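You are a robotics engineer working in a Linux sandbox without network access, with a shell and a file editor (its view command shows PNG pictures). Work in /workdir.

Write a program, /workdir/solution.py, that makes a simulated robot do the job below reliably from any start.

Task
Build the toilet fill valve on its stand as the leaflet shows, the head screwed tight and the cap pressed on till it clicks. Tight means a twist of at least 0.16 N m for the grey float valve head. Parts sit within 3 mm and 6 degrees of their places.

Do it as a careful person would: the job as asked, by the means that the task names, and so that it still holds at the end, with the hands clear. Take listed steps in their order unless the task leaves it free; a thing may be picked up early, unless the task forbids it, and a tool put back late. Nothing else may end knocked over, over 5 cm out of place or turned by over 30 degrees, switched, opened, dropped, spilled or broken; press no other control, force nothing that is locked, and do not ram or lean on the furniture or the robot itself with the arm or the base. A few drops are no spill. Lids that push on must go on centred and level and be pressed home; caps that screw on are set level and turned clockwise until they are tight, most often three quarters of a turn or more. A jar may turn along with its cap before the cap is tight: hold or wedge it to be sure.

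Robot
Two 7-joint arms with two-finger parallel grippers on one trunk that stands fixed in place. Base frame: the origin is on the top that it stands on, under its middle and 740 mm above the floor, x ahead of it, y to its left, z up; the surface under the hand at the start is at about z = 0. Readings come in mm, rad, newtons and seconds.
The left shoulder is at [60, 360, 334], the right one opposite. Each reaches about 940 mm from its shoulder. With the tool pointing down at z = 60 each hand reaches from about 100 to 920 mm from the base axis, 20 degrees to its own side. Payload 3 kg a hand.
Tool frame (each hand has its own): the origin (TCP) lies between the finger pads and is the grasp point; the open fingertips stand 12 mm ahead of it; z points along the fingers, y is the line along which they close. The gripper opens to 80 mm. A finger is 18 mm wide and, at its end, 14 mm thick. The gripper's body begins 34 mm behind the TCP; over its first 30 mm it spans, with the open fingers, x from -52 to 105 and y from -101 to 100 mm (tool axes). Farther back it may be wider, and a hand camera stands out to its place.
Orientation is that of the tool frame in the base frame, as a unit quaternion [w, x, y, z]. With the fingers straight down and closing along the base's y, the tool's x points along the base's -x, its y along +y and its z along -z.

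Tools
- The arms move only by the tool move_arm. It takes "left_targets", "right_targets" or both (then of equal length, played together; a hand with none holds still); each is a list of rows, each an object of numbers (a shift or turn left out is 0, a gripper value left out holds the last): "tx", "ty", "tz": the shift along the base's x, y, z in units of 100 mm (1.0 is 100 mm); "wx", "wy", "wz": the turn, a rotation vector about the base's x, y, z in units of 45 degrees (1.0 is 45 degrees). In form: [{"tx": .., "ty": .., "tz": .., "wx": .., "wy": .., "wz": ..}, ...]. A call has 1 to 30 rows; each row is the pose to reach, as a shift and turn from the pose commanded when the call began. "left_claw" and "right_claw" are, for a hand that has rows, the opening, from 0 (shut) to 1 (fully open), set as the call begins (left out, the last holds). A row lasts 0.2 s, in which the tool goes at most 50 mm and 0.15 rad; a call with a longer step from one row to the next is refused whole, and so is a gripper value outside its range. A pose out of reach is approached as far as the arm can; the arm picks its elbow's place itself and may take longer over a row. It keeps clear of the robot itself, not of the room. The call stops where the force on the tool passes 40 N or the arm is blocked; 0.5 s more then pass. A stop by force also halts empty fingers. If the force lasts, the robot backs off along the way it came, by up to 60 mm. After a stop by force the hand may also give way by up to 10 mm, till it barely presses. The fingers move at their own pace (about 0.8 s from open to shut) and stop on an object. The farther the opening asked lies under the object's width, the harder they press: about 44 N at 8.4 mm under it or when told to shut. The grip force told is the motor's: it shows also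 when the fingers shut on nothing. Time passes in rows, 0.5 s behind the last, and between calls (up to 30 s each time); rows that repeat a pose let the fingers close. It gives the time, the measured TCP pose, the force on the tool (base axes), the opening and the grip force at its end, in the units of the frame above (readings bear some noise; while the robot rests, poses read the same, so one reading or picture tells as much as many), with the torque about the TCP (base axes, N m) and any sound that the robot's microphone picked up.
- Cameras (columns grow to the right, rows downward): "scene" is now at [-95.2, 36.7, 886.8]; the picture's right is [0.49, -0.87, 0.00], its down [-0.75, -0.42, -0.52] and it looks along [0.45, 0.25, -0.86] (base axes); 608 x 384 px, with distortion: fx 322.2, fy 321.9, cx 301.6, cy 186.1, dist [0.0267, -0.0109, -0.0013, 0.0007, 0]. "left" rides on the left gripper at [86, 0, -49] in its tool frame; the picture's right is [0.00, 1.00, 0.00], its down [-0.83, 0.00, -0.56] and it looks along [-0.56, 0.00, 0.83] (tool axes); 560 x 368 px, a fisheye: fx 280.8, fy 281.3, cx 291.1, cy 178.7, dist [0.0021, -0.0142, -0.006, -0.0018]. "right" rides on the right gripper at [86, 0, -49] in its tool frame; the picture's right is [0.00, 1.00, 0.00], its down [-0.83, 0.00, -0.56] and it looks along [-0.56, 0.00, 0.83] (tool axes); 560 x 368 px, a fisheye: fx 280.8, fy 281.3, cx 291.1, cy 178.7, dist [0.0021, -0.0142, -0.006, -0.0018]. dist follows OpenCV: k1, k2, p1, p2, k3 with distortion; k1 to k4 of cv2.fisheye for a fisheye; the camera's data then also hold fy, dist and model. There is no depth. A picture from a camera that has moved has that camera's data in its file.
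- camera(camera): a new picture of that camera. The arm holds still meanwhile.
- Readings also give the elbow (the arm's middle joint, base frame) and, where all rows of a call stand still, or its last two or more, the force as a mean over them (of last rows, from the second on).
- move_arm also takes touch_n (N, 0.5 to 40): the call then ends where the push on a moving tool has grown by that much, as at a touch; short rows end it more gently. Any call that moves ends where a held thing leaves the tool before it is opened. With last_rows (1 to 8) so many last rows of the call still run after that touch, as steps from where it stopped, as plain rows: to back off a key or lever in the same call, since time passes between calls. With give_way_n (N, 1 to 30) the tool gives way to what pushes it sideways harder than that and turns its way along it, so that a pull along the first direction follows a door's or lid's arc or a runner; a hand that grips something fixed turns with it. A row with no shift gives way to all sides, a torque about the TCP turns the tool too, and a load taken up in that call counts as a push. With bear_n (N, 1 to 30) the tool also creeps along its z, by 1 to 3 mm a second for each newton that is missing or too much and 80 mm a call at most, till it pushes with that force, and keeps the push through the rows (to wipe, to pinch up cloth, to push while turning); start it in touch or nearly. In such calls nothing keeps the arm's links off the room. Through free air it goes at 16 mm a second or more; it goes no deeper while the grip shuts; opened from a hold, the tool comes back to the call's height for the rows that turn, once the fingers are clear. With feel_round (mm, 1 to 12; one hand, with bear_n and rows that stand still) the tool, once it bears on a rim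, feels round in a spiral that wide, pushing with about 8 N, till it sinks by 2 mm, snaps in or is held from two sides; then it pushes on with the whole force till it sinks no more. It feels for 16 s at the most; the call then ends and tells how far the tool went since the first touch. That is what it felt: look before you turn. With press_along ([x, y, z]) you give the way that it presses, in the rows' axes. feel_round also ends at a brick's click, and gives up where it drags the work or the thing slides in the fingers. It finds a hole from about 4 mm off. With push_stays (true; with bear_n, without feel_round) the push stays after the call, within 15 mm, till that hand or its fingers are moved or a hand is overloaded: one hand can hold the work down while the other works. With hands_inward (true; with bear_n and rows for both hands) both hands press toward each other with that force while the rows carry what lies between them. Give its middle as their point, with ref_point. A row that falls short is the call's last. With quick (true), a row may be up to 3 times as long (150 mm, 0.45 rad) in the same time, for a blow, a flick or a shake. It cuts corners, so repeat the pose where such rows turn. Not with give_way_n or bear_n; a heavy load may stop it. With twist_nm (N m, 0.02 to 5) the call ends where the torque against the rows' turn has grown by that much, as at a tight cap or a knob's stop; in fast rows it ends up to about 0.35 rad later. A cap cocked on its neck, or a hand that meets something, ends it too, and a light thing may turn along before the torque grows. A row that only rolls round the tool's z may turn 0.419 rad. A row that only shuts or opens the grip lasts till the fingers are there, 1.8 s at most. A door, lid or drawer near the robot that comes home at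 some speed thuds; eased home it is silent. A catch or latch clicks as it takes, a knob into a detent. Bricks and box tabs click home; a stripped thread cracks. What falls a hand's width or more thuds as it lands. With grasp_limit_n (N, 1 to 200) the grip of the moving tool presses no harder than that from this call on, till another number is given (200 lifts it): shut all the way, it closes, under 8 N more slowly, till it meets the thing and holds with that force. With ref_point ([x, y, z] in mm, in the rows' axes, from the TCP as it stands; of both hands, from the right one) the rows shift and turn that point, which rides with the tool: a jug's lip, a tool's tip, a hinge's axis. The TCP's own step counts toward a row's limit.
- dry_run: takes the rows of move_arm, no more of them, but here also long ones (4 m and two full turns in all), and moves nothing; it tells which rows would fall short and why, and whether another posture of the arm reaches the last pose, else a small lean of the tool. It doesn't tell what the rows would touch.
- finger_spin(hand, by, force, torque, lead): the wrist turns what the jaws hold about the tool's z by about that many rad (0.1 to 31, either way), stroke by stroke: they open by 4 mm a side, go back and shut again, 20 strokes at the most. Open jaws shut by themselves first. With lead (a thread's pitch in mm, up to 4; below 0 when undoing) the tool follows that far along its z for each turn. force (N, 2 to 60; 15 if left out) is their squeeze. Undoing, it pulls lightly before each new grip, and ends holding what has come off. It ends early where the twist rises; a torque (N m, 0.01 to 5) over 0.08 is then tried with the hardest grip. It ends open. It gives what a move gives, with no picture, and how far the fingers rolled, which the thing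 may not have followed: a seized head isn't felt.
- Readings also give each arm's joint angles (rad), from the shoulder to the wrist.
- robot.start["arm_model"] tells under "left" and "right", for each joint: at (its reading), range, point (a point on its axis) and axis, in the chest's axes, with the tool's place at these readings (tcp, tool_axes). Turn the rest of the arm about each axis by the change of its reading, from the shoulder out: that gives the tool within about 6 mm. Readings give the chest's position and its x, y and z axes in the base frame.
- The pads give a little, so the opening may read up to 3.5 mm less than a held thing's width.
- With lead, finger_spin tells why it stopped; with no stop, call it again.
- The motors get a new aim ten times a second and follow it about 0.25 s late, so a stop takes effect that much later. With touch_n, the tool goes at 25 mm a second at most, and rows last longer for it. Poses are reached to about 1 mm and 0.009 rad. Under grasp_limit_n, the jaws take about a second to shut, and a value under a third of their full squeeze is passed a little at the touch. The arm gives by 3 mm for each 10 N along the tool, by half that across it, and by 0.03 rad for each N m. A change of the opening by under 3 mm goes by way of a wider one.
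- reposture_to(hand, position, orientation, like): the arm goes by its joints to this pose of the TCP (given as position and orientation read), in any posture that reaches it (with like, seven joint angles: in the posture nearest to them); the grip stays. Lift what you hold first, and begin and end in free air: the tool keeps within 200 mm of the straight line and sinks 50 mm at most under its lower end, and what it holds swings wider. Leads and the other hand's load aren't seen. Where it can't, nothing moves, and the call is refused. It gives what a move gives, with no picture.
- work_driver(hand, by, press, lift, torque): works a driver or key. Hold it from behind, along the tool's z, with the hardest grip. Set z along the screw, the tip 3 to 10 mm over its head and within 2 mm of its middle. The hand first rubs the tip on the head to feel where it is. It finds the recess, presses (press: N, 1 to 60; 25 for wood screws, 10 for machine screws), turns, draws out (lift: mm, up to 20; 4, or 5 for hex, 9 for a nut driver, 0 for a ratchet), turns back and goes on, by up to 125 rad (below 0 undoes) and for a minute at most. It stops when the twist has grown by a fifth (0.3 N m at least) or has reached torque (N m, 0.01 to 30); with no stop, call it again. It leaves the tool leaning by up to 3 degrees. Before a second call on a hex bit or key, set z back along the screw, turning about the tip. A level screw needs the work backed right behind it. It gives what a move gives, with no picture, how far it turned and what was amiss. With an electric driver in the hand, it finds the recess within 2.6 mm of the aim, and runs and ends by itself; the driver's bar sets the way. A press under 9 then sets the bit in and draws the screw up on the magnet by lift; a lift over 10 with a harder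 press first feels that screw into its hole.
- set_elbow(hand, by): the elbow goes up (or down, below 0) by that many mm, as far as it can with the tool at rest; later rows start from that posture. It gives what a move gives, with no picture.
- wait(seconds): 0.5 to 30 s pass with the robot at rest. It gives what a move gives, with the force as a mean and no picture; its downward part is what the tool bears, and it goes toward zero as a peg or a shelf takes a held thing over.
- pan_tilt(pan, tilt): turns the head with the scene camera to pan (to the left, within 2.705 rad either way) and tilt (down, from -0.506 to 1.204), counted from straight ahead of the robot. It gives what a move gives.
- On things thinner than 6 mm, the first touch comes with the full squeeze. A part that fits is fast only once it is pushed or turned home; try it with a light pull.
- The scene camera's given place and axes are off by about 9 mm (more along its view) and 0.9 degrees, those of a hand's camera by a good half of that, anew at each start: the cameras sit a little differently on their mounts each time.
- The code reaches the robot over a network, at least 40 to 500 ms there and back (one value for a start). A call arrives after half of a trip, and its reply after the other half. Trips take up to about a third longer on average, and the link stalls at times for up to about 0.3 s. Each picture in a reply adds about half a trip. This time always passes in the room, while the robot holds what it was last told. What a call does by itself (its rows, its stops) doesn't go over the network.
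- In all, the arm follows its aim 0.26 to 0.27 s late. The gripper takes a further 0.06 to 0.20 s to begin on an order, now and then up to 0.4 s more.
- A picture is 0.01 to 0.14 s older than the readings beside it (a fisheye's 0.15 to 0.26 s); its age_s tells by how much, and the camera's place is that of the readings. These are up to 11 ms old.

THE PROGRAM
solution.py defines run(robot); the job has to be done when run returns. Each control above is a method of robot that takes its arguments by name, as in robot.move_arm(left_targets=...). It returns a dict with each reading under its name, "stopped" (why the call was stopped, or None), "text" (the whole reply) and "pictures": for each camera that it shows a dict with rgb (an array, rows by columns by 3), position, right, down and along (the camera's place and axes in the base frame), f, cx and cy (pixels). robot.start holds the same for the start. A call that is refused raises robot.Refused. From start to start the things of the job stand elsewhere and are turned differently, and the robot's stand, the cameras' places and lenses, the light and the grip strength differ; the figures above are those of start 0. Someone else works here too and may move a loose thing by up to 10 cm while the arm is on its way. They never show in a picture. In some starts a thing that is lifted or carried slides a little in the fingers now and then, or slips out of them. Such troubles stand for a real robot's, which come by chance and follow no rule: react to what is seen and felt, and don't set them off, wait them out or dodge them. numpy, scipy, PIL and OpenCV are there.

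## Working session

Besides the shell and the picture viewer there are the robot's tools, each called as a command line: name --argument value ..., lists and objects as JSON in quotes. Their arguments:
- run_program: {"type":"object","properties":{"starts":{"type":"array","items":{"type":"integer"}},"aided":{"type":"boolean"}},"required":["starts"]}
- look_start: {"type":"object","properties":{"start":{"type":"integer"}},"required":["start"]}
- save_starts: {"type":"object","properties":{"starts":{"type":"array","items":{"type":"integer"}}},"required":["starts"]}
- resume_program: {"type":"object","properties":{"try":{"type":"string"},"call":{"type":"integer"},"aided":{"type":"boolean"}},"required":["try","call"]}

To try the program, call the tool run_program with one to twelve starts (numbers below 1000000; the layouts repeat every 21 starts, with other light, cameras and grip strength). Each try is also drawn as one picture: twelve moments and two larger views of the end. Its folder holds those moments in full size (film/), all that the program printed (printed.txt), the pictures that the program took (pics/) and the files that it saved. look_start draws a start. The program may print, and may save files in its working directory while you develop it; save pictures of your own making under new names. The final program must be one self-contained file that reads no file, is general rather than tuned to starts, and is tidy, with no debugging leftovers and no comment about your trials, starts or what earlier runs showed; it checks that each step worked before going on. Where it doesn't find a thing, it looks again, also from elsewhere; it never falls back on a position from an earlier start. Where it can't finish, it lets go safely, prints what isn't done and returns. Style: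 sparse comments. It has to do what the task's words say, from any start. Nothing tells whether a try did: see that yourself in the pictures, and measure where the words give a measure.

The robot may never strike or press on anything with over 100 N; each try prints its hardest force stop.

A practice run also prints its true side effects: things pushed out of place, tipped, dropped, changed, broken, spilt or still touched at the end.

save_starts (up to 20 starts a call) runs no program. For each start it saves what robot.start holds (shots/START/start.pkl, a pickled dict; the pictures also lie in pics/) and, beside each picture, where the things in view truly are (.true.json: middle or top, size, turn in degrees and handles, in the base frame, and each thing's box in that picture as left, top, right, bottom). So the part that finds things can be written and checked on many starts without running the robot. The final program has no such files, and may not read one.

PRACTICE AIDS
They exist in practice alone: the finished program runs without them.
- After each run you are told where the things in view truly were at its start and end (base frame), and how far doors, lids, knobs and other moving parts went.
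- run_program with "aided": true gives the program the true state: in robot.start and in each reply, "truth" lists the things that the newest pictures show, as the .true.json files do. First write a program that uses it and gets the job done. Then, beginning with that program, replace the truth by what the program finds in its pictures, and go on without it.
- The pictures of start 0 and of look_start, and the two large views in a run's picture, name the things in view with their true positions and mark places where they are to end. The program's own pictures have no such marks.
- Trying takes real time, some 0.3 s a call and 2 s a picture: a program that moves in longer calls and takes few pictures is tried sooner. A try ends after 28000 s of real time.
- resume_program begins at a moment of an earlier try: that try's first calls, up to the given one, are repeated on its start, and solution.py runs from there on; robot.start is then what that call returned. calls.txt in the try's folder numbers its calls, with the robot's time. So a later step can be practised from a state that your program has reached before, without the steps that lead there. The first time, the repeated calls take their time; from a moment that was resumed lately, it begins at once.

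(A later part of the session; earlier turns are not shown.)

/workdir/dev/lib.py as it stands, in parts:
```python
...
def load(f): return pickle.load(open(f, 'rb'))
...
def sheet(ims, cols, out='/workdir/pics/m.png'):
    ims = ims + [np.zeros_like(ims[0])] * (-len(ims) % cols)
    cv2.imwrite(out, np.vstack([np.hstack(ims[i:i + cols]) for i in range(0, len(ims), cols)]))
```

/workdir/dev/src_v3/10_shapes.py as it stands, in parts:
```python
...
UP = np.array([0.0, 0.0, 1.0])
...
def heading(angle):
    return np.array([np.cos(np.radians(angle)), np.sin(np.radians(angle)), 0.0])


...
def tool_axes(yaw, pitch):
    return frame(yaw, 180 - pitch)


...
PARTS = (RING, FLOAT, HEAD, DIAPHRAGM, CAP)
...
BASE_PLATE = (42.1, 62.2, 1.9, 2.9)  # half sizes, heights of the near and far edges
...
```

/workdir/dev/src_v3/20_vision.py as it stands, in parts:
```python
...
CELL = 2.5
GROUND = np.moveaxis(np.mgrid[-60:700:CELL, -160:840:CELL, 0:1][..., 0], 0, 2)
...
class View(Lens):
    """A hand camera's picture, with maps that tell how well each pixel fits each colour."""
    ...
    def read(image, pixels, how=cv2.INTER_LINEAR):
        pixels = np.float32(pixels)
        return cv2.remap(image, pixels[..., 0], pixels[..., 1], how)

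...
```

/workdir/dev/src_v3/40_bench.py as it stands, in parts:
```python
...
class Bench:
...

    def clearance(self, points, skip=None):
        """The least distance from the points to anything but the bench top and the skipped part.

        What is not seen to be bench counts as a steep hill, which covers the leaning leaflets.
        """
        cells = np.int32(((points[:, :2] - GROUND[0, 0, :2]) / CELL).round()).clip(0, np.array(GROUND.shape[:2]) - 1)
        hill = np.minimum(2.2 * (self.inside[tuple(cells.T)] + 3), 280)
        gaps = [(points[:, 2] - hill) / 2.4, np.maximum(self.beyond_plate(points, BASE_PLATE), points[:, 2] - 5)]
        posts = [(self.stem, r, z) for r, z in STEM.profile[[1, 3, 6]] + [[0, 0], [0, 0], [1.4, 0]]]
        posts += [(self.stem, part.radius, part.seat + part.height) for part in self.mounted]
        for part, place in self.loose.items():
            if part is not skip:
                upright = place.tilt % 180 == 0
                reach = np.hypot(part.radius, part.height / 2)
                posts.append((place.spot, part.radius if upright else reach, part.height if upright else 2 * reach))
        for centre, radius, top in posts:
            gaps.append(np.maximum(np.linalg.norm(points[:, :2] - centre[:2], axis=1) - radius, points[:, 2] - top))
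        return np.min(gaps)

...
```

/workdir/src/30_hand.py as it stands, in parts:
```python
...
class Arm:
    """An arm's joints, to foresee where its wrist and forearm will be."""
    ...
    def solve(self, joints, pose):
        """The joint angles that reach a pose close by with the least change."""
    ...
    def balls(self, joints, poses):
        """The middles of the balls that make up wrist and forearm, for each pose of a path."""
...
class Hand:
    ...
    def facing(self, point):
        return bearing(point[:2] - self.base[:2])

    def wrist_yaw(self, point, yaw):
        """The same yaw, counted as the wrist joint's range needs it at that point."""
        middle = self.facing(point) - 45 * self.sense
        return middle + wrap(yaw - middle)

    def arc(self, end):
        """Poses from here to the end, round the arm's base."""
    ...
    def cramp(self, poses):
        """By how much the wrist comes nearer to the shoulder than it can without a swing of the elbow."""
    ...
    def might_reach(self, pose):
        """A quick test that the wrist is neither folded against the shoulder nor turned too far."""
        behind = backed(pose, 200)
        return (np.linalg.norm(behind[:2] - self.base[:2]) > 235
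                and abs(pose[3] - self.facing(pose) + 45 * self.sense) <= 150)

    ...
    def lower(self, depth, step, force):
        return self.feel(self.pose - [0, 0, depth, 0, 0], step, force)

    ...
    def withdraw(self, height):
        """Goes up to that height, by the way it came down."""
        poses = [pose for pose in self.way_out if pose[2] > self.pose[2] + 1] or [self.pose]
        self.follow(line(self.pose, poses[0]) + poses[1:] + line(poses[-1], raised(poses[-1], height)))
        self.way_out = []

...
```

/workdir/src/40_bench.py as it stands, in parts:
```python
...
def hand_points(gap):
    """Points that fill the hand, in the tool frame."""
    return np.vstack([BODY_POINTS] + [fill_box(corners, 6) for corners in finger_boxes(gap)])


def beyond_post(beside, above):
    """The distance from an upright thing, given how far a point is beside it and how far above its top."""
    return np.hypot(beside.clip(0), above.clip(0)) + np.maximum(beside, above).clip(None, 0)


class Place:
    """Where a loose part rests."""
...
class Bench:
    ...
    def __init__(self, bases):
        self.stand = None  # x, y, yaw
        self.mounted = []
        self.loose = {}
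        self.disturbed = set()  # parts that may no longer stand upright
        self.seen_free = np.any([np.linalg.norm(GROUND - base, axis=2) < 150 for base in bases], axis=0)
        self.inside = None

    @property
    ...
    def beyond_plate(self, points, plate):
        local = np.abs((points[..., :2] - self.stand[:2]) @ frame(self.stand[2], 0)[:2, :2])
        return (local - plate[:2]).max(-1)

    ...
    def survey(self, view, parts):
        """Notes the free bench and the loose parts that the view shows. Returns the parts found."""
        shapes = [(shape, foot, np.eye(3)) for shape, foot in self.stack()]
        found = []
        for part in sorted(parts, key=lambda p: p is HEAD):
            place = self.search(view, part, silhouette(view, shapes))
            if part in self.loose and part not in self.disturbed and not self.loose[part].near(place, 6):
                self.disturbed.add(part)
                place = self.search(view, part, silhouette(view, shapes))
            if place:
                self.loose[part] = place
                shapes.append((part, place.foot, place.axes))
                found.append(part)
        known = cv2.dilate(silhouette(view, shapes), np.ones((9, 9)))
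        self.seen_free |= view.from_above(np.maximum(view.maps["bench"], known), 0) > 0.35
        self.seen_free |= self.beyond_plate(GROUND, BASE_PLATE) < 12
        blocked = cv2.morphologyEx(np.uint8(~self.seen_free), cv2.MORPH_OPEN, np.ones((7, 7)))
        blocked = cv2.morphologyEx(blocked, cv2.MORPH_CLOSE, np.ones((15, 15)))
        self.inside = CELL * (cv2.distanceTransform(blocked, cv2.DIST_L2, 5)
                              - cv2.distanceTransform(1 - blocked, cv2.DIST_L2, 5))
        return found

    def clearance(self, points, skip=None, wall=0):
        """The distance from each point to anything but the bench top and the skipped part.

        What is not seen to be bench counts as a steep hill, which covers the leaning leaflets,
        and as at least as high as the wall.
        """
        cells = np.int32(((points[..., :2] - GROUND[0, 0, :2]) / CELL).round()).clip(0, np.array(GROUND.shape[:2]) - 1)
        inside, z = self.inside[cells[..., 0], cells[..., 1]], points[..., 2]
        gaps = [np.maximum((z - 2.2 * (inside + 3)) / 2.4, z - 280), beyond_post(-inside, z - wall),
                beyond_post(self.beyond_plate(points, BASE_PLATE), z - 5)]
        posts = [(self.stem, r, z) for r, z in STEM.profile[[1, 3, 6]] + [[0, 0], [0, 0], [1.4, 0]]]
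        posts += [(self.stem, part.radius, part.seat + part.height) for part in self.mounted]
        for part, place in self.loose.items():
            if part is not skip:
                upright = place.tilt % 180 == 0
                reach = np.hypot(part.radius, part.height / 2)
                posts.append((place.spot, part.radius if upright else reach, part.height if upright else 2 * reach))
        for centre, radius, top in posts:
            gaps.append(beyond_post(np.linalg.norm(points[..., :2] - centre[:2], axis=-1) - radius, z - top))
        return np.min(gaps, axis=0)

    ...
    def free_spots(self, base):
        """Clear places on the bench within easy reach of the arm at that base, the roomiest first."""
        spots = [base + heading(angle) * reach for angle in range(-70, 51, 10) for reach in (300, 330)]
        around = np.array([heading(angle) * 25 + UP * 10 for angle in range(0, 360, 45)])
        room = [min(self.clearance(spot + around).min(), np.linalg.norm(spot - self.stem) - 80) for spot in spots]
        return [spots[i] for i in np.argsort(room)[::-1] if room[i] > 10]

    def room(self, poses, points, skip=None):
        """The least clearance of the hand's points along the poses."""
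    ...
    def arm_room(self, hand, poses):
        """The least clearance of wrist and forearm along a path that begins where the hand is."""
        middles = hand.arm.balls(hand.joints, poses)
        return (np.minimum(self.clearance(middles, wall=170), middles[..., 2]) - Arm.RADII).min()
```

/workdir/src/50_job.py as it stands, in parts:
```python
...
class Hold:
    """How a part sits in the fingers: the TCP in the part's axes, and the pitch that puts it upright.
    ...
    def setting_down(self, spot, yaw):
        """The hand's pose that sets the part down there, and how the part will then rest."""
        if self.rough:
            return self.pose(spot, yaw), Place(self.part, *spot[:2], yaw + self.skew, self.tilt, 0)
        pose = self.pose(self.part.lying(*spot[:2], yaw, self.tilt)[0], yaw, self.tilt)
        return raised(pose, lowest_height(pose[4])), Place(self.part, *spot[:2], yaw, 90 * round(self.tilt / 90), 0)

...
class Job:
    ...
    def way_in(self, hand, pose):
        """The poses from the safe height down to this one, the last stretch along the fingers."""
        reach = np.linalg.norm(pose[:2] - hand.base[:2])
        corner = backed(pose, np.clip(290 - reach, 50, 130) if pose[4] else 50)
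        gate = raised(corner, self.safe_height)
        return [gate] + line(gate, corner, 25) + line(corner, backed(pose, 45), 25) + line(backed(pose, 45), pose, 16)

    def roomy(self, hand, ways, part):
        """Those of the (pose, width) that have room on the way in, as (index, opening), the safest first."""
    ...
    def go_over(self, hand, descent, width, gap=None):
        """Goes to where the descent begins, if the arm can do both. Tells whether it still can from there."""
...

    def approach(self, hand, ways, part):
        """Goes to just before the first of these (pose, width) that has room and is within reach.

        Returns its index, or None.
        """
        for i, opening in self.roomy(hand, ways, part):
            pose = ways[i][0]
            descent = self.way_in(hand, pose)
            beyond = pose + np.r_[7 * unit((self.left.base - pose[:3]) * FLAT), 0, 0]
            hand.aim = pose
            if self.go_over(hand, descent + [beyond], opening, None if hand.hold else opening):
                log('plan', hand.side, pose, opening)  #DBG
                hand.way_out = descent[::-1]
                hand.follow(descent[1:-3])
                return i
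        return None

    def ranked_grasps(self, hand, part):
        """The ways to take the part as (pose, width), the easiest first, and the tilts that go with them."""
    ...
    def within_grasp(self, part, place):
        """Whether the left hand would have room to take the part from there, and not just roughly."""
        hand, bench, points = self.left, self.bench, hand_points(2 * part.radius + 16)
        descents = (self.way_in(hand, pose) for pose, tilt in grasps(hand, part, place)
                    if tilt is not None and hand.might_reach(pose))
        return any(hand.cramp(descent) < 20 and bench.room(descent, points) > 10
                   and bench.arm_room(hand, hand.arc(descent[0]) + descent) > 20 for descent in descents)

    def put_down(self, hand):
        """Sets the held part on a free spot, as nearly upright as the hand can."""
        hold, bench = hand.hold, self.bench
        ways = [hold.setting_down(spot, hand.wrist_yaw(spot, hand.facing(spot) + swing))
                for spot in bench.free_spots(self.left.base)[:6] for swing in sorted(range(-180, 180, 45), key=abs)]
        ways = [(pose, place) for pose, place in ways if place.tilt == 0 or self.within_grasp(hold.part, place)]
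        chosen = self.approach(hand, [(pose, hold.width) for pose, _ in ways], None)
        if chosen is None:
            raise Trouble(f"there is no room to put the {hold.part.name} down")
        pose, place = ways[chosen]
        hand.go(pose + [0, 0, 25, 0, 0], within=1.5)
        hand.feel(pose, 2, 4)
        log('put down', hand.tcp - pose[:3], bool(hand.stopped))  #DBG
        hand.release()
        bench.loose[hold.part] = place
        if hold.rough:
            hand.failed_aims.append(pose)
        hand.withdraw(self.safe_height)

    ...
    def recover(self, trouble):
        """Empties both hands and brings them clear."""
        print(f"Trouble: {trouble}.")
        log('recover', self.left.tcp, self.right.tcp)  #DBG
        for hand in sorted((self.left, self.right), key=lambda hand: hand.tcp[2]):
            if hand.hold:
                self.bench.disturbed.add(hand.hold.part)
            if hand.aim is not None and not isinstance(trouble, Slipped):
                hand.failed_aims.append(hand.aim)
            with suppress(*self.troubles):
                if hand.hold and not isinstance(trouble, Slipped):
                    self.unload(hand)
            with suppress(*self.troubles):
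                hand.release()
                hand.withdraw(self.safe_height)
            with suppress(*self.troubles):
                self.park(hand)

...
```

```bash
cd /workdir/dev; cat > t_put.py <<'E'
from lib import *
import time
np.set_printoptions(suppress=True,precision=1,linewidth=200)
def log(*a): pass
import lib; lib.log=log
S=load('../shots/0/start.pkl')
class Fake:
    start=S
    class Refused(Exception): pass
    def dry_run(s,**k): return {'text':''}
def pv(f):
    d=load(f); v=View(d['pic'],d['p'],d['R'],d['gap'],d['mount'],d['white']); v.d=d; return v
def job_for(run,n,pic=6):
    job=Job(Fake()); B=job.bench; B.stand=np.array([288,180,0.])
    for k in range(1,pic+1):
        if k in(1,pic): B.survey(pv(f'../runs/{run}/p{k}.pkl'),PARTS)
    B.mounted=list(PARTS[:n])
    for p in PARTS[:n+1]: B.loose.pop(p,None)
    h=job.left; goal=np.array([370,350,250,0,0.])
    for pose in h.arc(goal): h.joints=h.arm.solve(h.joints,pose)
    h.pose=goal; h.tcp=goal[:3]; h.axes=tool_axes(0,0)
    return job
if __name__=='__main__':
  for run,n in (('029_start0',1),('029_start0',4)):
    job=job_for(run,n); B=job.bench; h=job.left
    print(run,{p.name:B.loose[p].spot for p in B.loose})
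    for pitch in(-55,33):
        print('pitch',pitch,'  swings -180..150; h hand a arm c cramp r reach . ok')
        for ang in range(-80,61,15):
            row=[]
            for reach in(190,230,270,310,350):
                spot=h.base+heading(ang)*reach; s=''
                for swing in range(-180,180,30):
                    pose=np.r_[spot[:2],25,h.wrist_yaw(spot,ang+swing),pitch]; de=job.way_in(h,pose)
                    s+='r' if not h.might_reach(pose) else 'c' if h.cramp(de)>20 else 'h' if B.room(de,hand_points(60))<5 else 'a' if B.arm_room(h,h.arc(de[0])+de)<8 else '.'
                row.append(s)
            print('%4d'%ang,*row)
E
time python3 t_put.py
```

```text
029_start0 {'diaphragm': array([232.4, 364.6]), 'top cap': array([395.2, 495.9]), 'valve head': array([404.3, 415.2])}
pitch -55   swings -180..150; h hand a arm c cramp r reach . ok
 -80 rrrhhhhhhhrr rrrhhhhhhhrr rrchhhhh.hrr rrhhhhhaahrr rrhhhhhaaarr
 -65 rrrhhhhhhhrr rrrhhhahhhrr rrchhaahhhrr rrhhaaaahhrr rrhhhhhhhhrr
 -50 rrrhhhhhhhrr rrrhahhhhhrr rrchahhhhhrr rraaaahhhhrr rraaaaaahhrr
 -35 rrrhhhhhh.rr rrrhhhhhhhrr rrchhhhhhhrr rrhhhhhhhhrr rrhhhahhhhrr
 -20 rrrhhhhhahrr rrrhhhhaa.rr rrchhhhhharr rrhhhhhhharr rrhhhhhhhhrr
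  -5 rrrhhhhhhhrr rrrhhhahhhrr rrchhhhhharr rrhhhhhhhhrr rrhhhhhhhhrr
  10 rrrhhhhaahrr rrrhhahaharr rrchhhhhhhrr rrhhhhhhhhrr rrhhhhhhhhrr
  25 rrrhaaaaaarr rrr.aaaaharr rrchhhhaharr rrhhhhhhhhrr rrhhhhhhhhrr
  40 rrr.aaahhhrr rrr.aahhhhrr rrcaaahhhhrr rr.hhhhhhhrr rr.hhhhhhhrr
  55 rrr.aahhhhrr rrr.ahhhhhrr rrcahhhhhhrr rr.hhhhhhhrr rrhhhhhhhhrr
pitch 33   swings -180..150; h hand a arm c cramp r reach . ok
 -80 hhhrrrrrrrrr hhhhrrrrrhrr hh..crrrchrr ha..crrrchrr hha.accchhrr
 -65 h.hrrrrrrrrr .hahrrrrrhrr ..hhcrrrchrr h.h.crrrcarr ha..hcccaarr
 -50 hhhrrrrrrrrr hhhhrrrrr.rr hhhhcrrrcarr hhhhcrrrcarr ..hhhcccaarr
 -35 hhhrrrrrrrrr hhhhrrrrrhrr hhhhcrrrchrr hhhhcrrrchrr ahhhhccchhrr
 -20 hharrrrrrrrr hh.arrrrrhrr ha.acrrrchrr hhh.crrrchrr hhhhhccchhrr
  -5 hhhrrrrrrrrr .hhhrrrrrhrr hhhacrrrchrr hhhhcrrrcarr hhhhhccchhrr
  10 h.arrrrrrrrr hhahrrrrrarr hhhhcrrrchrr hhhhcrrrchrr hhhhhccchhrr
  25 .aarrrrrrrrr h.aarrrrr.rr h..acrrrc.rr ahhhcrrrchrr hhhhaccchhrr
  40 .aarrrrrrrrr .aaarrrrrarr ahhacrrrc.rr hhhhcrrrchrr hhhhhccc.hrr
  55 ahhrrrrrrrrr hhhhrrrrr.rr hhhhcrrrc.rr hhhhcrrrchrr hhhhhccchhrr
029_start0 {}
pitch -55   swings -180..150; h hand a arm c cramp r reach . ok
 -80 rrrhhhhhhhrr rrrhhhhhhhrr rrchhhhh.hrr rrhhhhhaahrr rrhhhhhaaarr
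 -65 rrrhhhhhhhrr rrrhhhhhhhrr rrchhaahhhrr rrhhaaaahhrr rrhhhhhhhhrr
 -50 rrrhhhhhhhrr rrrhahhhhhrr rrchhhhhhhrr rrhaaahhhhrr rraaaaaahhrr
 -35 rrrhhhhhh.rr rrrhhhhhhhrr rrchhhhhhhrr rrhhhhhhhhrr rrhhhhhhhhrr
 -20 rrrhhhhha.rr rrrhhhhha.rr rrchhhhhharr rrhhhhhhharr rrhhhhhhhhrr
  -5 rrrhhhaa.arr rrrhhhaaa.rr rrchhhhhharr rrhhhhhhhhrr rrhhhhhhhhrr
  10 rrrhhaaaaarr rrrhaaaaaarr rrcahhhhaarr rrahhhhhharr rrhhhhhhhhrr
  25 rrraaaaaaarr rrr.aaaaaarr rrcahahaaarr rr.hhhhhahrr rrhhhhhhhhrr
  40 rrr.aaahhhrr rrr.aahhhhrr rrcaaahhhhrr rr.aahhhhhrr rr.hhhhhhhrr
  55 rrr.aahhhhrr rrr.ahhhhhrr rrcahhhhhhrr rr.hhhhhhhrr rrhhhhhhhhrr
pitch 33   swings -180..150; h hand a arm c cramp r reach . ok
 -80 hhhrrrrrrrrr hhhhrrrrrhrr hh.acrrrchrr ha.acrrrchrr hhaaaccchhrr
 -65 hhhrrrrrrrrr hhhhrrrrrhrr hhhhcrrrchrr h.hhcrrrcarr ha.hhcccaarr
 -50 hhhrrrrrrrrr hhhhrrrrrarr hhhhcrrrcarr hhhhcrrrcarr ahhhhcccharr
 -35 hhhrrrrrrrrr hhhhrrrrrhrr hhhhcrrrchrr hhhhcrrrchrr ahhhhccchhrr
 -20 hh.rrrrrrrrr hh.arrrrrhrr ha..crrrchrr hhh.crrrchrr hhhhhccchhrr
  -5 ..arrrrrrrrr ...arrrrrhrr ha..crrrchrr hhhhcrrrcarr hhhhhccchhrr
  10 ..arrrrrrrrr ...arrrrrarr ha.acrrrc.rr hhh.crrrchrr hhhh.ccchhrr
  25 ..arrrrrrrrr ..aarrrrrarr ...acrrrc.rr a.a.crrrc.rr hhaa.ccchhrr
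  40 .aarrrrrrrrr .aaarrrrr.rr ahhacrrrc.rr hhhhcrrrc.rr hhhhhccc..rr
  55 ahhrrrrrrrrr hhhhrrrrr.rr hhhhcrrrc.rr hhhhcrrrchrr hhhhhccchhrr
real	0m44.061s
user	0m41.760s
sys	0m0.234s
```

```bash
cd /workdir/dev; cat > t_inside.py <<'E'
from t_put import *
ims=[]
for run in ('029_start0','029_start1','029_start10','029_start16'):
    job=Job(Fake()); B=job.bench; B.stand=np.array([288,180,0.])
    for ks in ([6],[1,2,3,4,5]):
        for k in ks: B.survey(pv(f'../runs/{run}/p{k}.pkl'),PARTS if k==6 else [])
        im=np.uint8(np.clip(128+B.inside*1.0,0,255)); im=cv2.applyColorMap(im,cv2.COLORMAP_JET); im[np.abs(B.inside)<2.6]=255
        for p in ((288,180),(268,-110),(60,360),(0,0)): cv2.circle(im,(int((p[1]+160)/CELL),int((p[0]+60)/CELL)),4,(0,0,0),-1)
        ims.append(im[::-1,::-1].copy())
sheet(ims,4)
E
python3 t_inside.py
```

```text
(no output)
```

View /workdir/pics/m.png

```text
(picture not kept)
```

```bash
cd /workdir; cat > dev/ed.py <<'E'
H='/workdir/src/30_hand.py'; B='/workdir/src/40_bench.py'; J='/workdir/src/50_job.py'; V='/workdir/src/20_vision.py'; S='/workdir/src/10_shapes.py'
def sub(f,a,b,n=1):
    s=open(f).read(); assert s.count(a)>=1,(f,a); assert n!=1 or s.count(a)==1,(f,a,s.count(a)); open(f,'w').write(s.replace(a,b))
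E
cd dev; python3 - <<'E'
from ed import *
sub(B,'''        self.inside = None
''','''        self.inside = None  # how far each cell lies within ground that is not seen to be free
        self.beside = None  # how far each cell lies from a narrow patch of such ground
''')
sub(B,'''                              - cv2.distanceTransform(1 - blocked, cv2.DIST_L2, 5))
''','''                              - cv2.distanceTransform(1 - blocked, cv2.DIST_L2, 5))
        narrow = cv2.morphologyEx(blocked, cv2.MORPH_TOPHAT, np.ones((49, 49)))
        narrow = cv2.morphologyEx(narrow, cv2.MORPH_OPEN, np.ones((13, 13)))
        self.beside = CELL * cv2.distanceTransform(1 - narrow, cv2.DIST_L2, 5)
''')
sub(B,'''    def clearance(self, points, skip=None, wall=0):
        """The distance from each point to anything but the bench top and the skipped part.

        What is not seen to be bench counts as a steep hill, which covers the leaning leaflets,
        and as at least as high as the wall.
        """
        cells = np.int32(((points[..., :2] - GROUND[0, 0, :2]) / CELL).round()).clip(0, np.array(GROUND.shape[:2]) - 1)
        inside, z = self.inside[cells[..., 0], cells[..., 1]], points[..., 2]
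        gaps = [np.maximum((z - 2.2 * (inside + 3)) / 2.4, z - 280), beyond_post(-inside, z - wall),
                beyond_post(self.beyond_plate(points, BASE_PLATE), z - 5)]
''','''    def clearance(self, points, skip=None):
        """The distance from each point to anything but the bench top and the skipped part.

        What is not seen to be bench counts as a steep hill, which covers the leaning leaflets.
        """
        z = points[..., 2]
        gaps = [np.maximum((z - 2.2 * (under(points, self.inside) + 3)) / 2.4, z - 280),
                beyond_post(self.beyond_plate(points, BASE_PLATE), z - 5)]
''')
sub(B,'''def beyond_post(''','''def under(points, chart):
    """The values under the points in a chart of the ground."""
    cells = np.int32(((points[..., :2] - GROUND[0, 0, :2]) / CELL).round()).clip(0, np.array(chart.shape) - 1)
    return chart[cells[..., 0], cells[..., 1]]


def beyond_post(''')
sub(B,'''        """The least clearance of wrist and forearm along a path that begins where the hand is."""
        middles = hand.arm.balls(hand.joints, poses)
        return (np.minimum(self.clearance(middles, wall=170), middles[..., 2]) - Arm.RADII).min()
''','''        """The least clearance of wrist and forearm on a path from where the hand is. Narrow things count as tall."""
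        middles = hand.arm.balls(hand.joints, poses)
        z = middles[..., 2]
        return (np.array([z, self.clearance(middles), beyond_post(under(middles, self.beside), z - 170)]) - Arm.RADII).min()
''')
E
sed -i 's/im\[np.abs(B.inside)<2.6\]=255/im[np.abs(B.inside)<2.6]=255; im[B.beside==0]=(255,0,255)/' t_inside.py; python3 t_inside.py; python3 t_put.py
```

```text
029_start0 {'diaphragm': array([232.4, 364.6]), 'top cap': array([395.2, 495.9]), 'valve head': array([404.3, 415.2])}
pitch -55   swings -180..150; h hand a arm c cramp r reach . ok
 -80 rrrhhhhhhhrr rrrhhhhhhhrr rrchhhhh.hrr rrhhhhhaahrr rrhhhhhaaarr
 -65 rrrhhhhhhhrr rrrhhhahhhrr rrchhaahhhrr rrhhaaaahhrr rrhhhhhhhhrr
 -50 rrrhhhhhhhrr rrrh.hhhhhrr rrchahhhhhrr rra.aahhhhrr rr..aaa.hhrr
 -35 rrrhhhhhh.rr rrrhhhhhhhrr rrchhhhhhhrr rrhhhhhhhhrr rrhhh.hhhhrr
 -20 rrrhhhhh.hrr rrrhhhha..rr rrchhhhhh.rr rrhhhhhhh.rr rrhhhhhhhhrr
  -5 rrrhhhhhhhrr rrrhhhahhhrr rrchhhhhh.rr rrhhhhhhhhrr rrhhhhhhhhrr
  10 rrrhhhh..hrr rrrhhah.h.rr rrchhhhhhhrr rrhhhhhhhhrr rrhhhhhhhhrr
  25 rrrh.a..aarr rrr..a..harr rrchhhhaharr rrhhhhhhhhrr rrhhhhhhhhrr
  40 rrr....hhhrr rrr...hhhhrr rrc.a.hhhhrr rr.hhhhhhhrr rr.hhhhhhhrr
  55 rrr...hhhhrr rrr..hhhhhrr rrc.hhhhhhrr rr.hhhhhhhrr rrhhhhhhhhrr
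pitch 33   swings -180..150; h hand a arm c cramp r reach . ok
 -80 hhhrrrrrrrrr hhhhrrrrrhrr hh..crrrchrr ha..crrrchrr hha.accchhrr
 -65 h.hrrrrrrrrr .hahrrrrrhrr ..hhcrrrchrr h.h.crrrcarr ha..hcccaarr
 -50 hhhrrrrrrrrr hhhhrrrrr.rr hhhhcrrrcarr hhhhcrrrcarr ..hhhccc..rr
 -35 hhhrrrrrrrrr hhhhrrrrrhrr hhhhcrrrchrr hhhhcrrrchrr .hhhhccchhrr
 -20 hh.rrrrrrrrr hh.arrrrrhrr h...crrrchrr hhh.crrrchrr hhhhhccchhrr
  -5 hhhrrrrrrrrr .hhhrrrrrhrr hhh.crrrchrr hhhhcrrrcarr hhhhhccchhrr
  10 h.arrrrrrrrr hhahrrrrrarr hhhhcrrrchrr hhhhcrrrchrr hhhhhccchhrr
  25 .aarrrrrrrrr h.aarrrrr.rr h..acrrrc.rr .hhhcrrrchrr hhhh.ccchhrr
  40 .aarrrrrrrrr ..aarrrrrarr .hhacrrrc.rr hhhhcrrrchrr hhhhhccc.hrr
  55 .hhrrrrrrrrr hhhhrrrrr.rr hhhhcrrrc.rr hhhhcrrrchrr hhhhhccchhrr
029_start0 {}
pitch -55   swings -180..150; h hand a arm c cramp r reach . ok
 -80 rrrhhhhhhhrr rrrhhhhhhhrr rrchhhhh.hrr rrhhhhhaahrr rrhhhhhaaarr
 -65 rrrhhhhhhhrr rrrhhhhhhhrr rrchhaahhhrr rrhhaaaahhrr rrhhhhhhhhrr
 -50 rrrhhhhhhhrr rrrh.hhhhhrr rrchhhhhhhrr rrh.aahhhhrr rr..aaa.hhrr
 -35 rrrhhhhhh.rr rrrhhhhhhhrr rrchhhhhhhrr rrhhhhhhhhrr rrhhhhhhhhrr
 -20 rrrhhhhh..rr rrrhhhhh..rr rrchhhhhh.rr rrhhhhhhh.rr rrhhhhhhhhrr
  -5 rrrhhhaa..rr rrrhhhaa..rr rrchhhhhh.rr rrhhhhhhhhrr rrhhhhhhhhrr
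  10 rrrhhaa...rr rrrhaaa...rr rrcahhhh..rr rrahhhhhh.rr rrhhhhhhhhrr
  25 rrra.a..aarr rrr..a..aarr rrc.hahaaarr rr.hhhhhahrr rrhhhhhhhhrr
  40 rrr....hhhrr rrr...hhhhrr rrc.a.hhhhrr rr..ahhhhhrr rr.hhhhhhhrr
  55 rrr...hhhhrr rrr..hhhhhrr rrc.hhhhhhrr rr.hhhhhhhrr rrhhhhhhhhrr
pitch 33   swings -180..150; h hand a arm c cramp r reach . ok
 -80 hhhrrrrrrrrr hhhhrrrrrhrr hh.acrrrchrr ha.acrrrchrr hhaaaccchhrr
 -65 hhhrrrrrrrrr hhhhrrrrrhrr hhhhcrrrchrr h.hhcrrrcarr ha.hhcccaarr
 -50 hhhrrrrrrrrr hhhhrrrrrarr hhhhcrrrcarr hhhhcrrrcarr ahhhhccch.rr
 -35 hhhrrrrrrrrr hhhhrrrrrhrr hhhhcrrrchrr hhhhcrrrchrr .hhhhccchhrr
 -20 hh.rrrrrrrrr hh..rrrrrhrr h...crrrchrr hhh.crrrchrr hhhhhccchhrr
  -5 ..arrrrrrrrr ...arrrrrhrr h...crrrchrr hhhhcrrrcarr hhhhhccchhrr
  10 ..arrrrrrrrr ...arrrrrarr h..acrrrc.rr hhh.crrrchrr hhhh.ccchhrr
  25 ..arrrrrrrrr ..aarrrrrarr ...acrrrc.rr ....crrrc.rr hh...ccchhrr
  40 .aarrrrrrrrr ..aarrrrr.rr .hhacrrrc.rr hhhhcrrrc.rr hhhhhccc..rr
  55 .hhrrrrrrrrr hhhhrrrrr.rr hhhhcrrrc.rr hhhhcrrrchrr hhhhhccchhrr
```

View /workdir/pics/m.png

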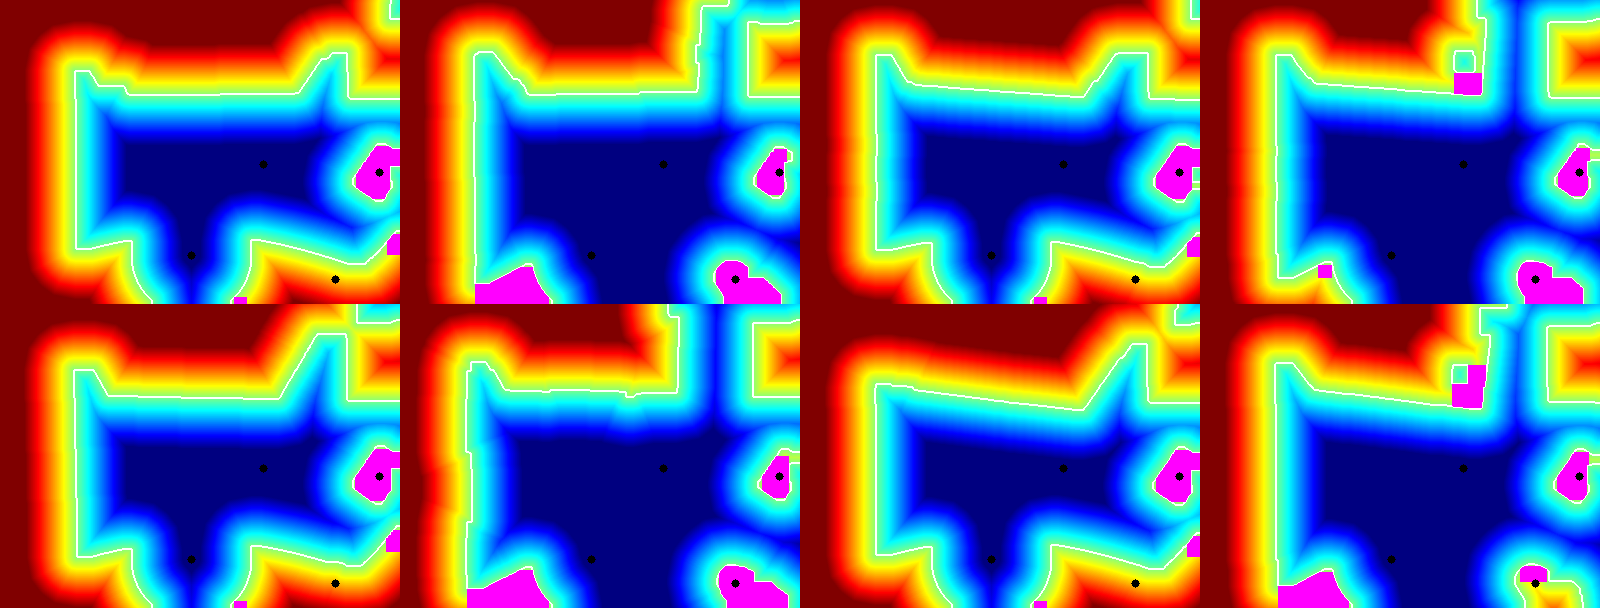

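```bash
cd /workdir/dev; python3 - <<'E'
from ed import *
sub(B,'''        blocked = cv2.morphologyEx(blocked, cv2.MORPH_CLOSE, np.ones((15, 15)))
''','''        blocked = cv2.morphologyEx(blocked, cv2.MORPH_CLOSE, np.ones((15, 15)))
        regions = cv2.connectedComponents(1 - blocked)[1]
        blocked = np.uint8(regions != under(self.stem, regions))
''')
sub(B,'''        """Clear places on the bench within easy reach of the arm at that base, the roomiest first."""
        spots = [base + heading(angle) * reach for angle in range(-70, 51, 10) for reach in (300, 330)]
        around = np.array([heading(angle) * 25 + UP * 10 for angle in range(0, 360, 45)])
        room = [min(self.clearance(spot + around).min(), np.linalg.norm(spot - self.stem) - 80) for spot in spots]
        return [spots[i] for i in np.argsort(room)[::-1] if room[i] > 10]
''','''        """Clear places on the bench round the arm at that base, the roomy and handy ones first."""
        spots = base + [heading(angle) * reach for angle in range(-80, 56, 15) for reach in range(200, 341, 35)]
        room = np.minimum(self.clearance(spots), np.linalg.norm(spots - self.stem, axis=1) - 55)
        ease = np.minimum(room, 110) - np.abs(np.linalg.norm(spots - base, axis=1) - 320) / 2
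        return [spots[i] for i in np.argsort(-ease) if room[i] > 40]
''')
sub(J,'''    def approach(self, hand, ways, part):
        """Goes to just before the first of these (pose, width) that has room and is within reach.
''','''    def approach(self, hand, ways, part, useful=lambda index: True):
        """Goes to just before the first of these (pose, width) that has room, is useful and is within reach.
''')
sub(J,"if self.go_over(hand, descent + [beyond],","if useful(i) and self.go_over(hand, descent + [beyond],")
sub(J,'''                for spot in bench.free_spots(self.left.base)[:6] for swing in sorted(range(-180, 180, 45), key=abs)]
        ways = [(pose, place) for pose, place in ways if place.tilt == 0 or self.within_grasp(hold.part, place)]
        chosen = self.approach(hand, [(pose, hold.width) for pose, _ in ways], None)
''','''                for spot in bench.free_spots(self.left.base) for swing in sorted(range(-180, 180, 30), key=abs)]
        chosen = self.approach(hand, [(pose, hold.width) for pose, _ in ways], None,
                               lambda index: self.within_grasp(hold.part, ways[index][1]))
''')
sub(J,'''            if hand.hold and not isinstance(trouble, Slipped):
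                hand.lower(hand.tcp[2] - 15, 5, 5)
''','''            while hand.hold and not isinstance(trouble, Slipped) and hand.tcp[2] > 15 and not hand.lower(45, 2, 4):
                pass
''')
E
cat > t_chain.py <<'E'
from t_put import *
import itertools
def teleport(h):
    def follow(poses,gap=None,**k):
        for p in poses: h.joints=h.arm.solve(h.joints,p)
        h.pose=poses[-1]; h.tcp=h.pose[:3]; h.axes=tool_axes(*h.pose[3:])
    h.follow=follow; h.feel=lambda pose,*a:follow([pose]); h.release=lambda:setattr(h,'hold',None)
rng=np.random.default_rng(int(sys.argv[1]))
for run in sys.argv[2:]:
  for n,part in enumerate(PARTS):
    job=job_for(run,n); B=job.bench; h=job.left; teleport(h); q0=h.joints
    for tilt in part.rests[1:]:
      for rep in range(2):
        while True:
            spot=np.array([rng.uniform(200,420),rng.uniform(80,520),0])
            B.loose.pop(part,None)
            if B.clearance(spot[None])[0]>part.radius+5: break
        B.loose[part]=Place(part,*spot[:2],rng.uniform(0,360),tilt,0); h.failed_aims=[]; h.hold=None; t0=time.time(); out=[]
        for step in range(6):
            h.joints=q0; h.pose=np.array([370,350,250,0,0.]); h.tcp=h.pose[:3]
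            place=B.loose[part]; ways,tilts=job.ranked_grasps(h,part); c=job.approach(h,ways,part)
            if c is None: out.append('NOPICK'); break
            h.follow([ways[c][0]]); h.hold=Hold(part,place,h.pose,tilts[c]); del B.loose[part]; out.append('%s%d'%('r' if h.hold.rough else 'p',h.pose[4])); h.withdraw(job.safe_height)
            if h.hold.ready: out.append('OK'); break
            try: job.put_down(h)
            except Trouble: out.append('NOPUT'); break
            p=B.loose[part]; out.append('->(%d,%d)t%d'%(*p.spot,p.tilt))
        print(run[9:],part.name[-5:],tilt,spot[:2].round(),*out,'%.0fs'%(time.time()-t0),flush=True)
E
(python3 t_chain.py 1 029_start0 > /tmp/c0.txt 2>&1 &  python3 t_chain.py 2 029_start10 > /tmp/c1.txt 2>&1; wait); cat /tmp/c0.txt /tmp/c1.txt
```

```text
0  ring 90 [313. 498.] p33 ->(266,533)t0 p-8 OK 3s
0  ring 90 [409. 217.] p12 NOPUT 89s
0 float 90 [382. 260.] p12 ->(266,533)t0 p-8 OK 2s
0 float 90 [206. 412.] r-32 ->(266,533)t90 p33 ->(266,533)t0 p-8 OK 5s
0 float 180 [273. 427.] p33 ->(293,555)t-90 p12 ->(266,533)t0 p-8 OK 6s
0 float 180 [258. 410.] p33 ->(293,555)t-90 p12 ->(266,533)t0 p-8 OK 6s
0  head 67 [307. 512.] p-24 ->(266,533)t0 p-8 OK 3s
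0  head 67 [359. 318.] p12 ->(266,533)t0 p-8 OK 2s
0  head 90 [235. 507.] r-16 ->(266,533)t90 p12 ->(266,533)t0 p-8 OK 4s
0  head 90 [371. 350.] r0 ->(363,333)t90 p24 ->(266,533)t0 p-8 OK 3s
0  head 180 [209. 313.] p33 NOPUT 9s
0  head 180 [388. 341.] r0 ->(363,333)t180 p33 ->(325,406)t-90 p33 ->(239,510)t0 p-16 OK 13s
0 hragm 122 [385. 304.] r0 ->(293,555)t122 p-47 ->(266,533)t0 p-8 OK 3s
0 hragm 122 [366. 145.] r24 ->(266,533)t122 p-53 ->(266,533)t0 p-8 OK 3s
0 hragm 180 [350. 426.] p33 ->(266,533)t-90 p-40 ->(266,533)t0 p-8 OK 5s
0 hragm 180 [377. 164.] r-8 ->(266,533)t180 p33 ->(293,555)t-90 p12 ->(266,533)t0 p-8 OK 13s
0 p cap 90 [388. 459.] r0 ->(336,488)t90 p33 ->(336,488)t0 p0 OK 5s
0 p cap 90 [202. 364.] r-40 ->(336,488)t90 p33 ->(336,488)t0 p0 OK 5s
0 p cap 180 [384. 204.] r-16 ->(336,488)t180 p33 ->(325,406)t-90 p33 ->(325,406)t0 p-8 OK 14s
0 p cap 180 [341. 434.] p33 ->(360,412)t-90 p24 ->(336,488)t0 p0 OK 9s
10  ring 90 [379. 120.] r0 ->(293,555)t90 p33 ->(293,555)t0 p0 OK 4s
10  ring 90 [360. 163.] r0 ->(293,555)t90 p12 ->(293,555)t0 p0 OK 4s
10 float 90 [295. 374.] r-24 ->(293,555)t90 p24 ->(293,555)t0 p0 OK 3s
10 float 90 [339. 506.] p12 ->(293,555)t0 p0 OK 2s
10 float 180 [276. 305.] p33 ->(203,51)t-90 p24 ->(293,555)t0 p0 OK 5s
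10 float 180 [371. 220.] r0 ->(293,555)t180 p33 ->(293,555)t-90 p24 ->(293,555)t0 p0 OK 8s
10  head 67 [304. 385.] r-16 ->(363,333)t67 p12 ->(363,333)t0 p0 OK 4s
10  head 67 [395. 379.] r0 ->(363,333)t67 p12 ->(363,333)t0 p0 OK 3s
10  head 90 [314. 341.] p-32 ->(363,333)t0 p0 OK 2s
10  head 90 [310. 385.] r-24 ->(363,333)t90 p33 ->(363,333)t0 p0 OK 4s
10  head 180 [354. 281.] p33 ->(363,333)t-90 p24 ->(363,333)t0 p0 OK 5s
10  head 180 [384. 249.] r0 ->(363,333)t180 p33 ->(363,333)t-90 p24 ->(363,333)t0 p0 OK 7s
10 hragm 122 [330. 417.] r-8 ->(363,333)t122 p33 ->(320,578)t0 p0 OK 4s
10 hragm 122 [240. 346.] p-53 ->(363,333)t0 p0 OK 2s
10 hragm 180 [204. 447.] p-58 ->(363,333)t90 p12 ->(293,555)t0 p0 OK 5s
10 hragm 180 [299. 295.] p33 ->(363,333)t-90 p12 ->(293,555)t0 p0 OK 9s
10 p cap 90 [311. 492.] p-53 ->(336,488)t0 p0 OK 4s
10 p cap 90 [326. 352.] r-8 ->(336,488)t90 p12 ->(336,488)t0 p0 OK 6s
10 p cap 180 [412. 180.] r-8 ->(336,488)t180 p33 ->(336,488)t-90 p33 ->(336,488)t0 p0 OK 12s
10 p cap 180 [265. 488.] p33 ->(360,412)t-90 p24 ->(336,488)t0 p0 OK 10s
```

```bash
cd /workdir/dev; cat > t_chain2.py <<'E'
from t_put import *
import collections
def teleport(h):
    def follow(poses,gap=None,**k):
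        for p in poses: h.joints=h.arm.solve(h.joints,p)
        h.pose=poses[-1]; h.tcp=h.pose[:3]; h.axes=tool_axes(*h.pose[3:])
    h.follow=follow; h.feel=lambda pose,*a:follow([pose]); h.release=lambda:setattr(h,'hold',None)
for n,spot,tilt,yaws in((0,(409,217),90,range(0,360,20)),(2,(209,313),180,[0])):
  part=PARTS[n]; job=job_for('029_start0',n); B=job.bench; h=job.left; teleport(h); q0=h.joints
  for yaw in yaws:
    B.loose[part]=place=Place(part,*spot,yaw,tilt,0); h.hold=None
    h.joints=q0; h.pose=np.array([370,350,250,0,0.]); h.tcp=h.pose[:3]
    ways,tilts=job.ranked_grasps(h,part); c=job.approach(h,ways,part)
    if c is None: print(yaw,'nopick'); continue
    h.follow([ways[c][0]]); hold=h.hold=Hold(part,place,h.pose,tilts[c]); del B.loose[part]; h.withdraw(job.safe_height)
    if hold.rough: continue
    print(yaw,h.pose,h.joints,hold.tilt)
    ws=[hold.setting_down(s,h.wrist_yaw(s,h.facing(s)+sw)) for s in B.free_spots(h.base) for sw in sorted(range(-180,180,30),key=abs)]
    for k,(i,op) in enumerate(job.roomy(h,[(p,hold.width) for p,_ in ws],None)):
        de=job.way_in(h,ws[i][0]); ro=h.arc(de[0])
        print('   ',ws[i][0],'route room %.0f arm %.0f / %.0f'%(B.room(ro,hand_points(op)),B.arm_room(h,ro),B.arm_room(h,ro+de)),job.within_grasp(part,ws[i][1]))
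        if k>(4 if n==0 else 25): break
E
python3 t_chain2.py
```

```text
160 [399.2 220.6 185.  -20.   12. ] [ 0.5 -0.3 -0.2  2.9 -0.2  0.3  0.2] -23.0
    [266.7 533.5  19.6  10.  -55. ] route room 81 arm 55 / 14 True
    [266.7 533.5  19.6 -50.  -55. ] route room 80 arm 108 / 25 True
    [239.9 511.   19.6  10.  -55. ] route room 93 arm 67 / 24 True
    [239.9 511.   19.6 -20.  -55. ] route room 97 arm 69 / 13 True
    [239.9 511.   19.6 -50.  -55. ] route room 92 arm 125 / 38 True
    [320.4 578.4  19.6 -80.  -55. ] route room 47 arm 98 / 25 True
0 [ 271.8  345.7  185.  -152.5   33. ] [ 1.1 -1.7 -1.5  2.8 -0.9  1.8 -1.8] -92.0
    [265.  533.1  21.7  10.  -55. ] route room 81 arm 39 / 17 False
    [265.1 534.1  21.7 -20.  -55. ] route room 100 arm 41 / -8 False
    [265.6 534.8  21.7 -50.  -55. ] route room 105 arm 44 / 34 False
    [293.2 557.7  21.7 -80.  -55. ] route room 126 arm 50 / 44 False
    [238.2 510.6  21.7  10.  -55. ] route room 101 arm 33 / 22 False
    [238.2 511.6  21.7 -20.  -55. ] route room 116 arm 38 / 14 False
    [238.8 512.3  21.7 -50.  -55. ] route room 128 arm 43 / 43 False
    [326.1 405.   21.7 100.  -55. ] route room 112 arm -27 / -72 True
    [360.6 411.1  21.7 100.  -55. ] route room 84 arm -13 / -33 False
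    [ 360.9  414.5   21.7 -110.   -55. ] route room 106 arm 76 / -3 True
    [328.7 334.6  21.7  85.  -55. ] route room 96 arm 19 / 1 False
    [320.  580.2  21.7 -80.  -55. ] route room 102 arm 54 / 27 False
    [211.7 487.3  21.7  40.  -55. ] route room 54 arm 22 / 8 False
    [211.4 488.1  21.7  10.  -55. ] route room 116 arm 35 / 31 False
    [211.4 489.1  21.7 -20.  -55. ] route room 111 arm 45 / 22 False
    [212.  489.8  21.7 -50.  -55. ] route room 128 arm 50 / 40 False
    [188.   85.1  21.7 -65.  -55. ] route room 49 arm 48 / -55 False
    [189.   85.3  21.7 -95.  -55. ] route room 47 arm 45 / -29 False
    [187.3  84.5  21.7 -35.  -55. ] route room 48 arm 60 / 12 False
    [ 189.8   84.9   21.7 -125.   -55. ] route room 47 arm 19 / -48 False
    [173.3 116.8  21.7 -65.  -55. ] route room 46 arm 43 / -55 False
    [305.4 472.4  21.7 115.  -55. ] route room 70 arm -32 / -88 True
    [192.9 552.6  21.7  -5.  -55. ] route room 81 arm 23 / 23 False
    [193.2 553.4  21.7 -35.  -55. ] route room 131 arm 26 / 26 False
    [271.1 459.4  21.7  -5.  -55. ] route room 93 arm 25 / -29 False
    [271.9 457.8  21.7  55.  -55. ] route room 82 arm 28 / -1 False
    [272.1 460.8  21.7 -65.  -55. ] route room 123 arm 62 / 44 False
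```

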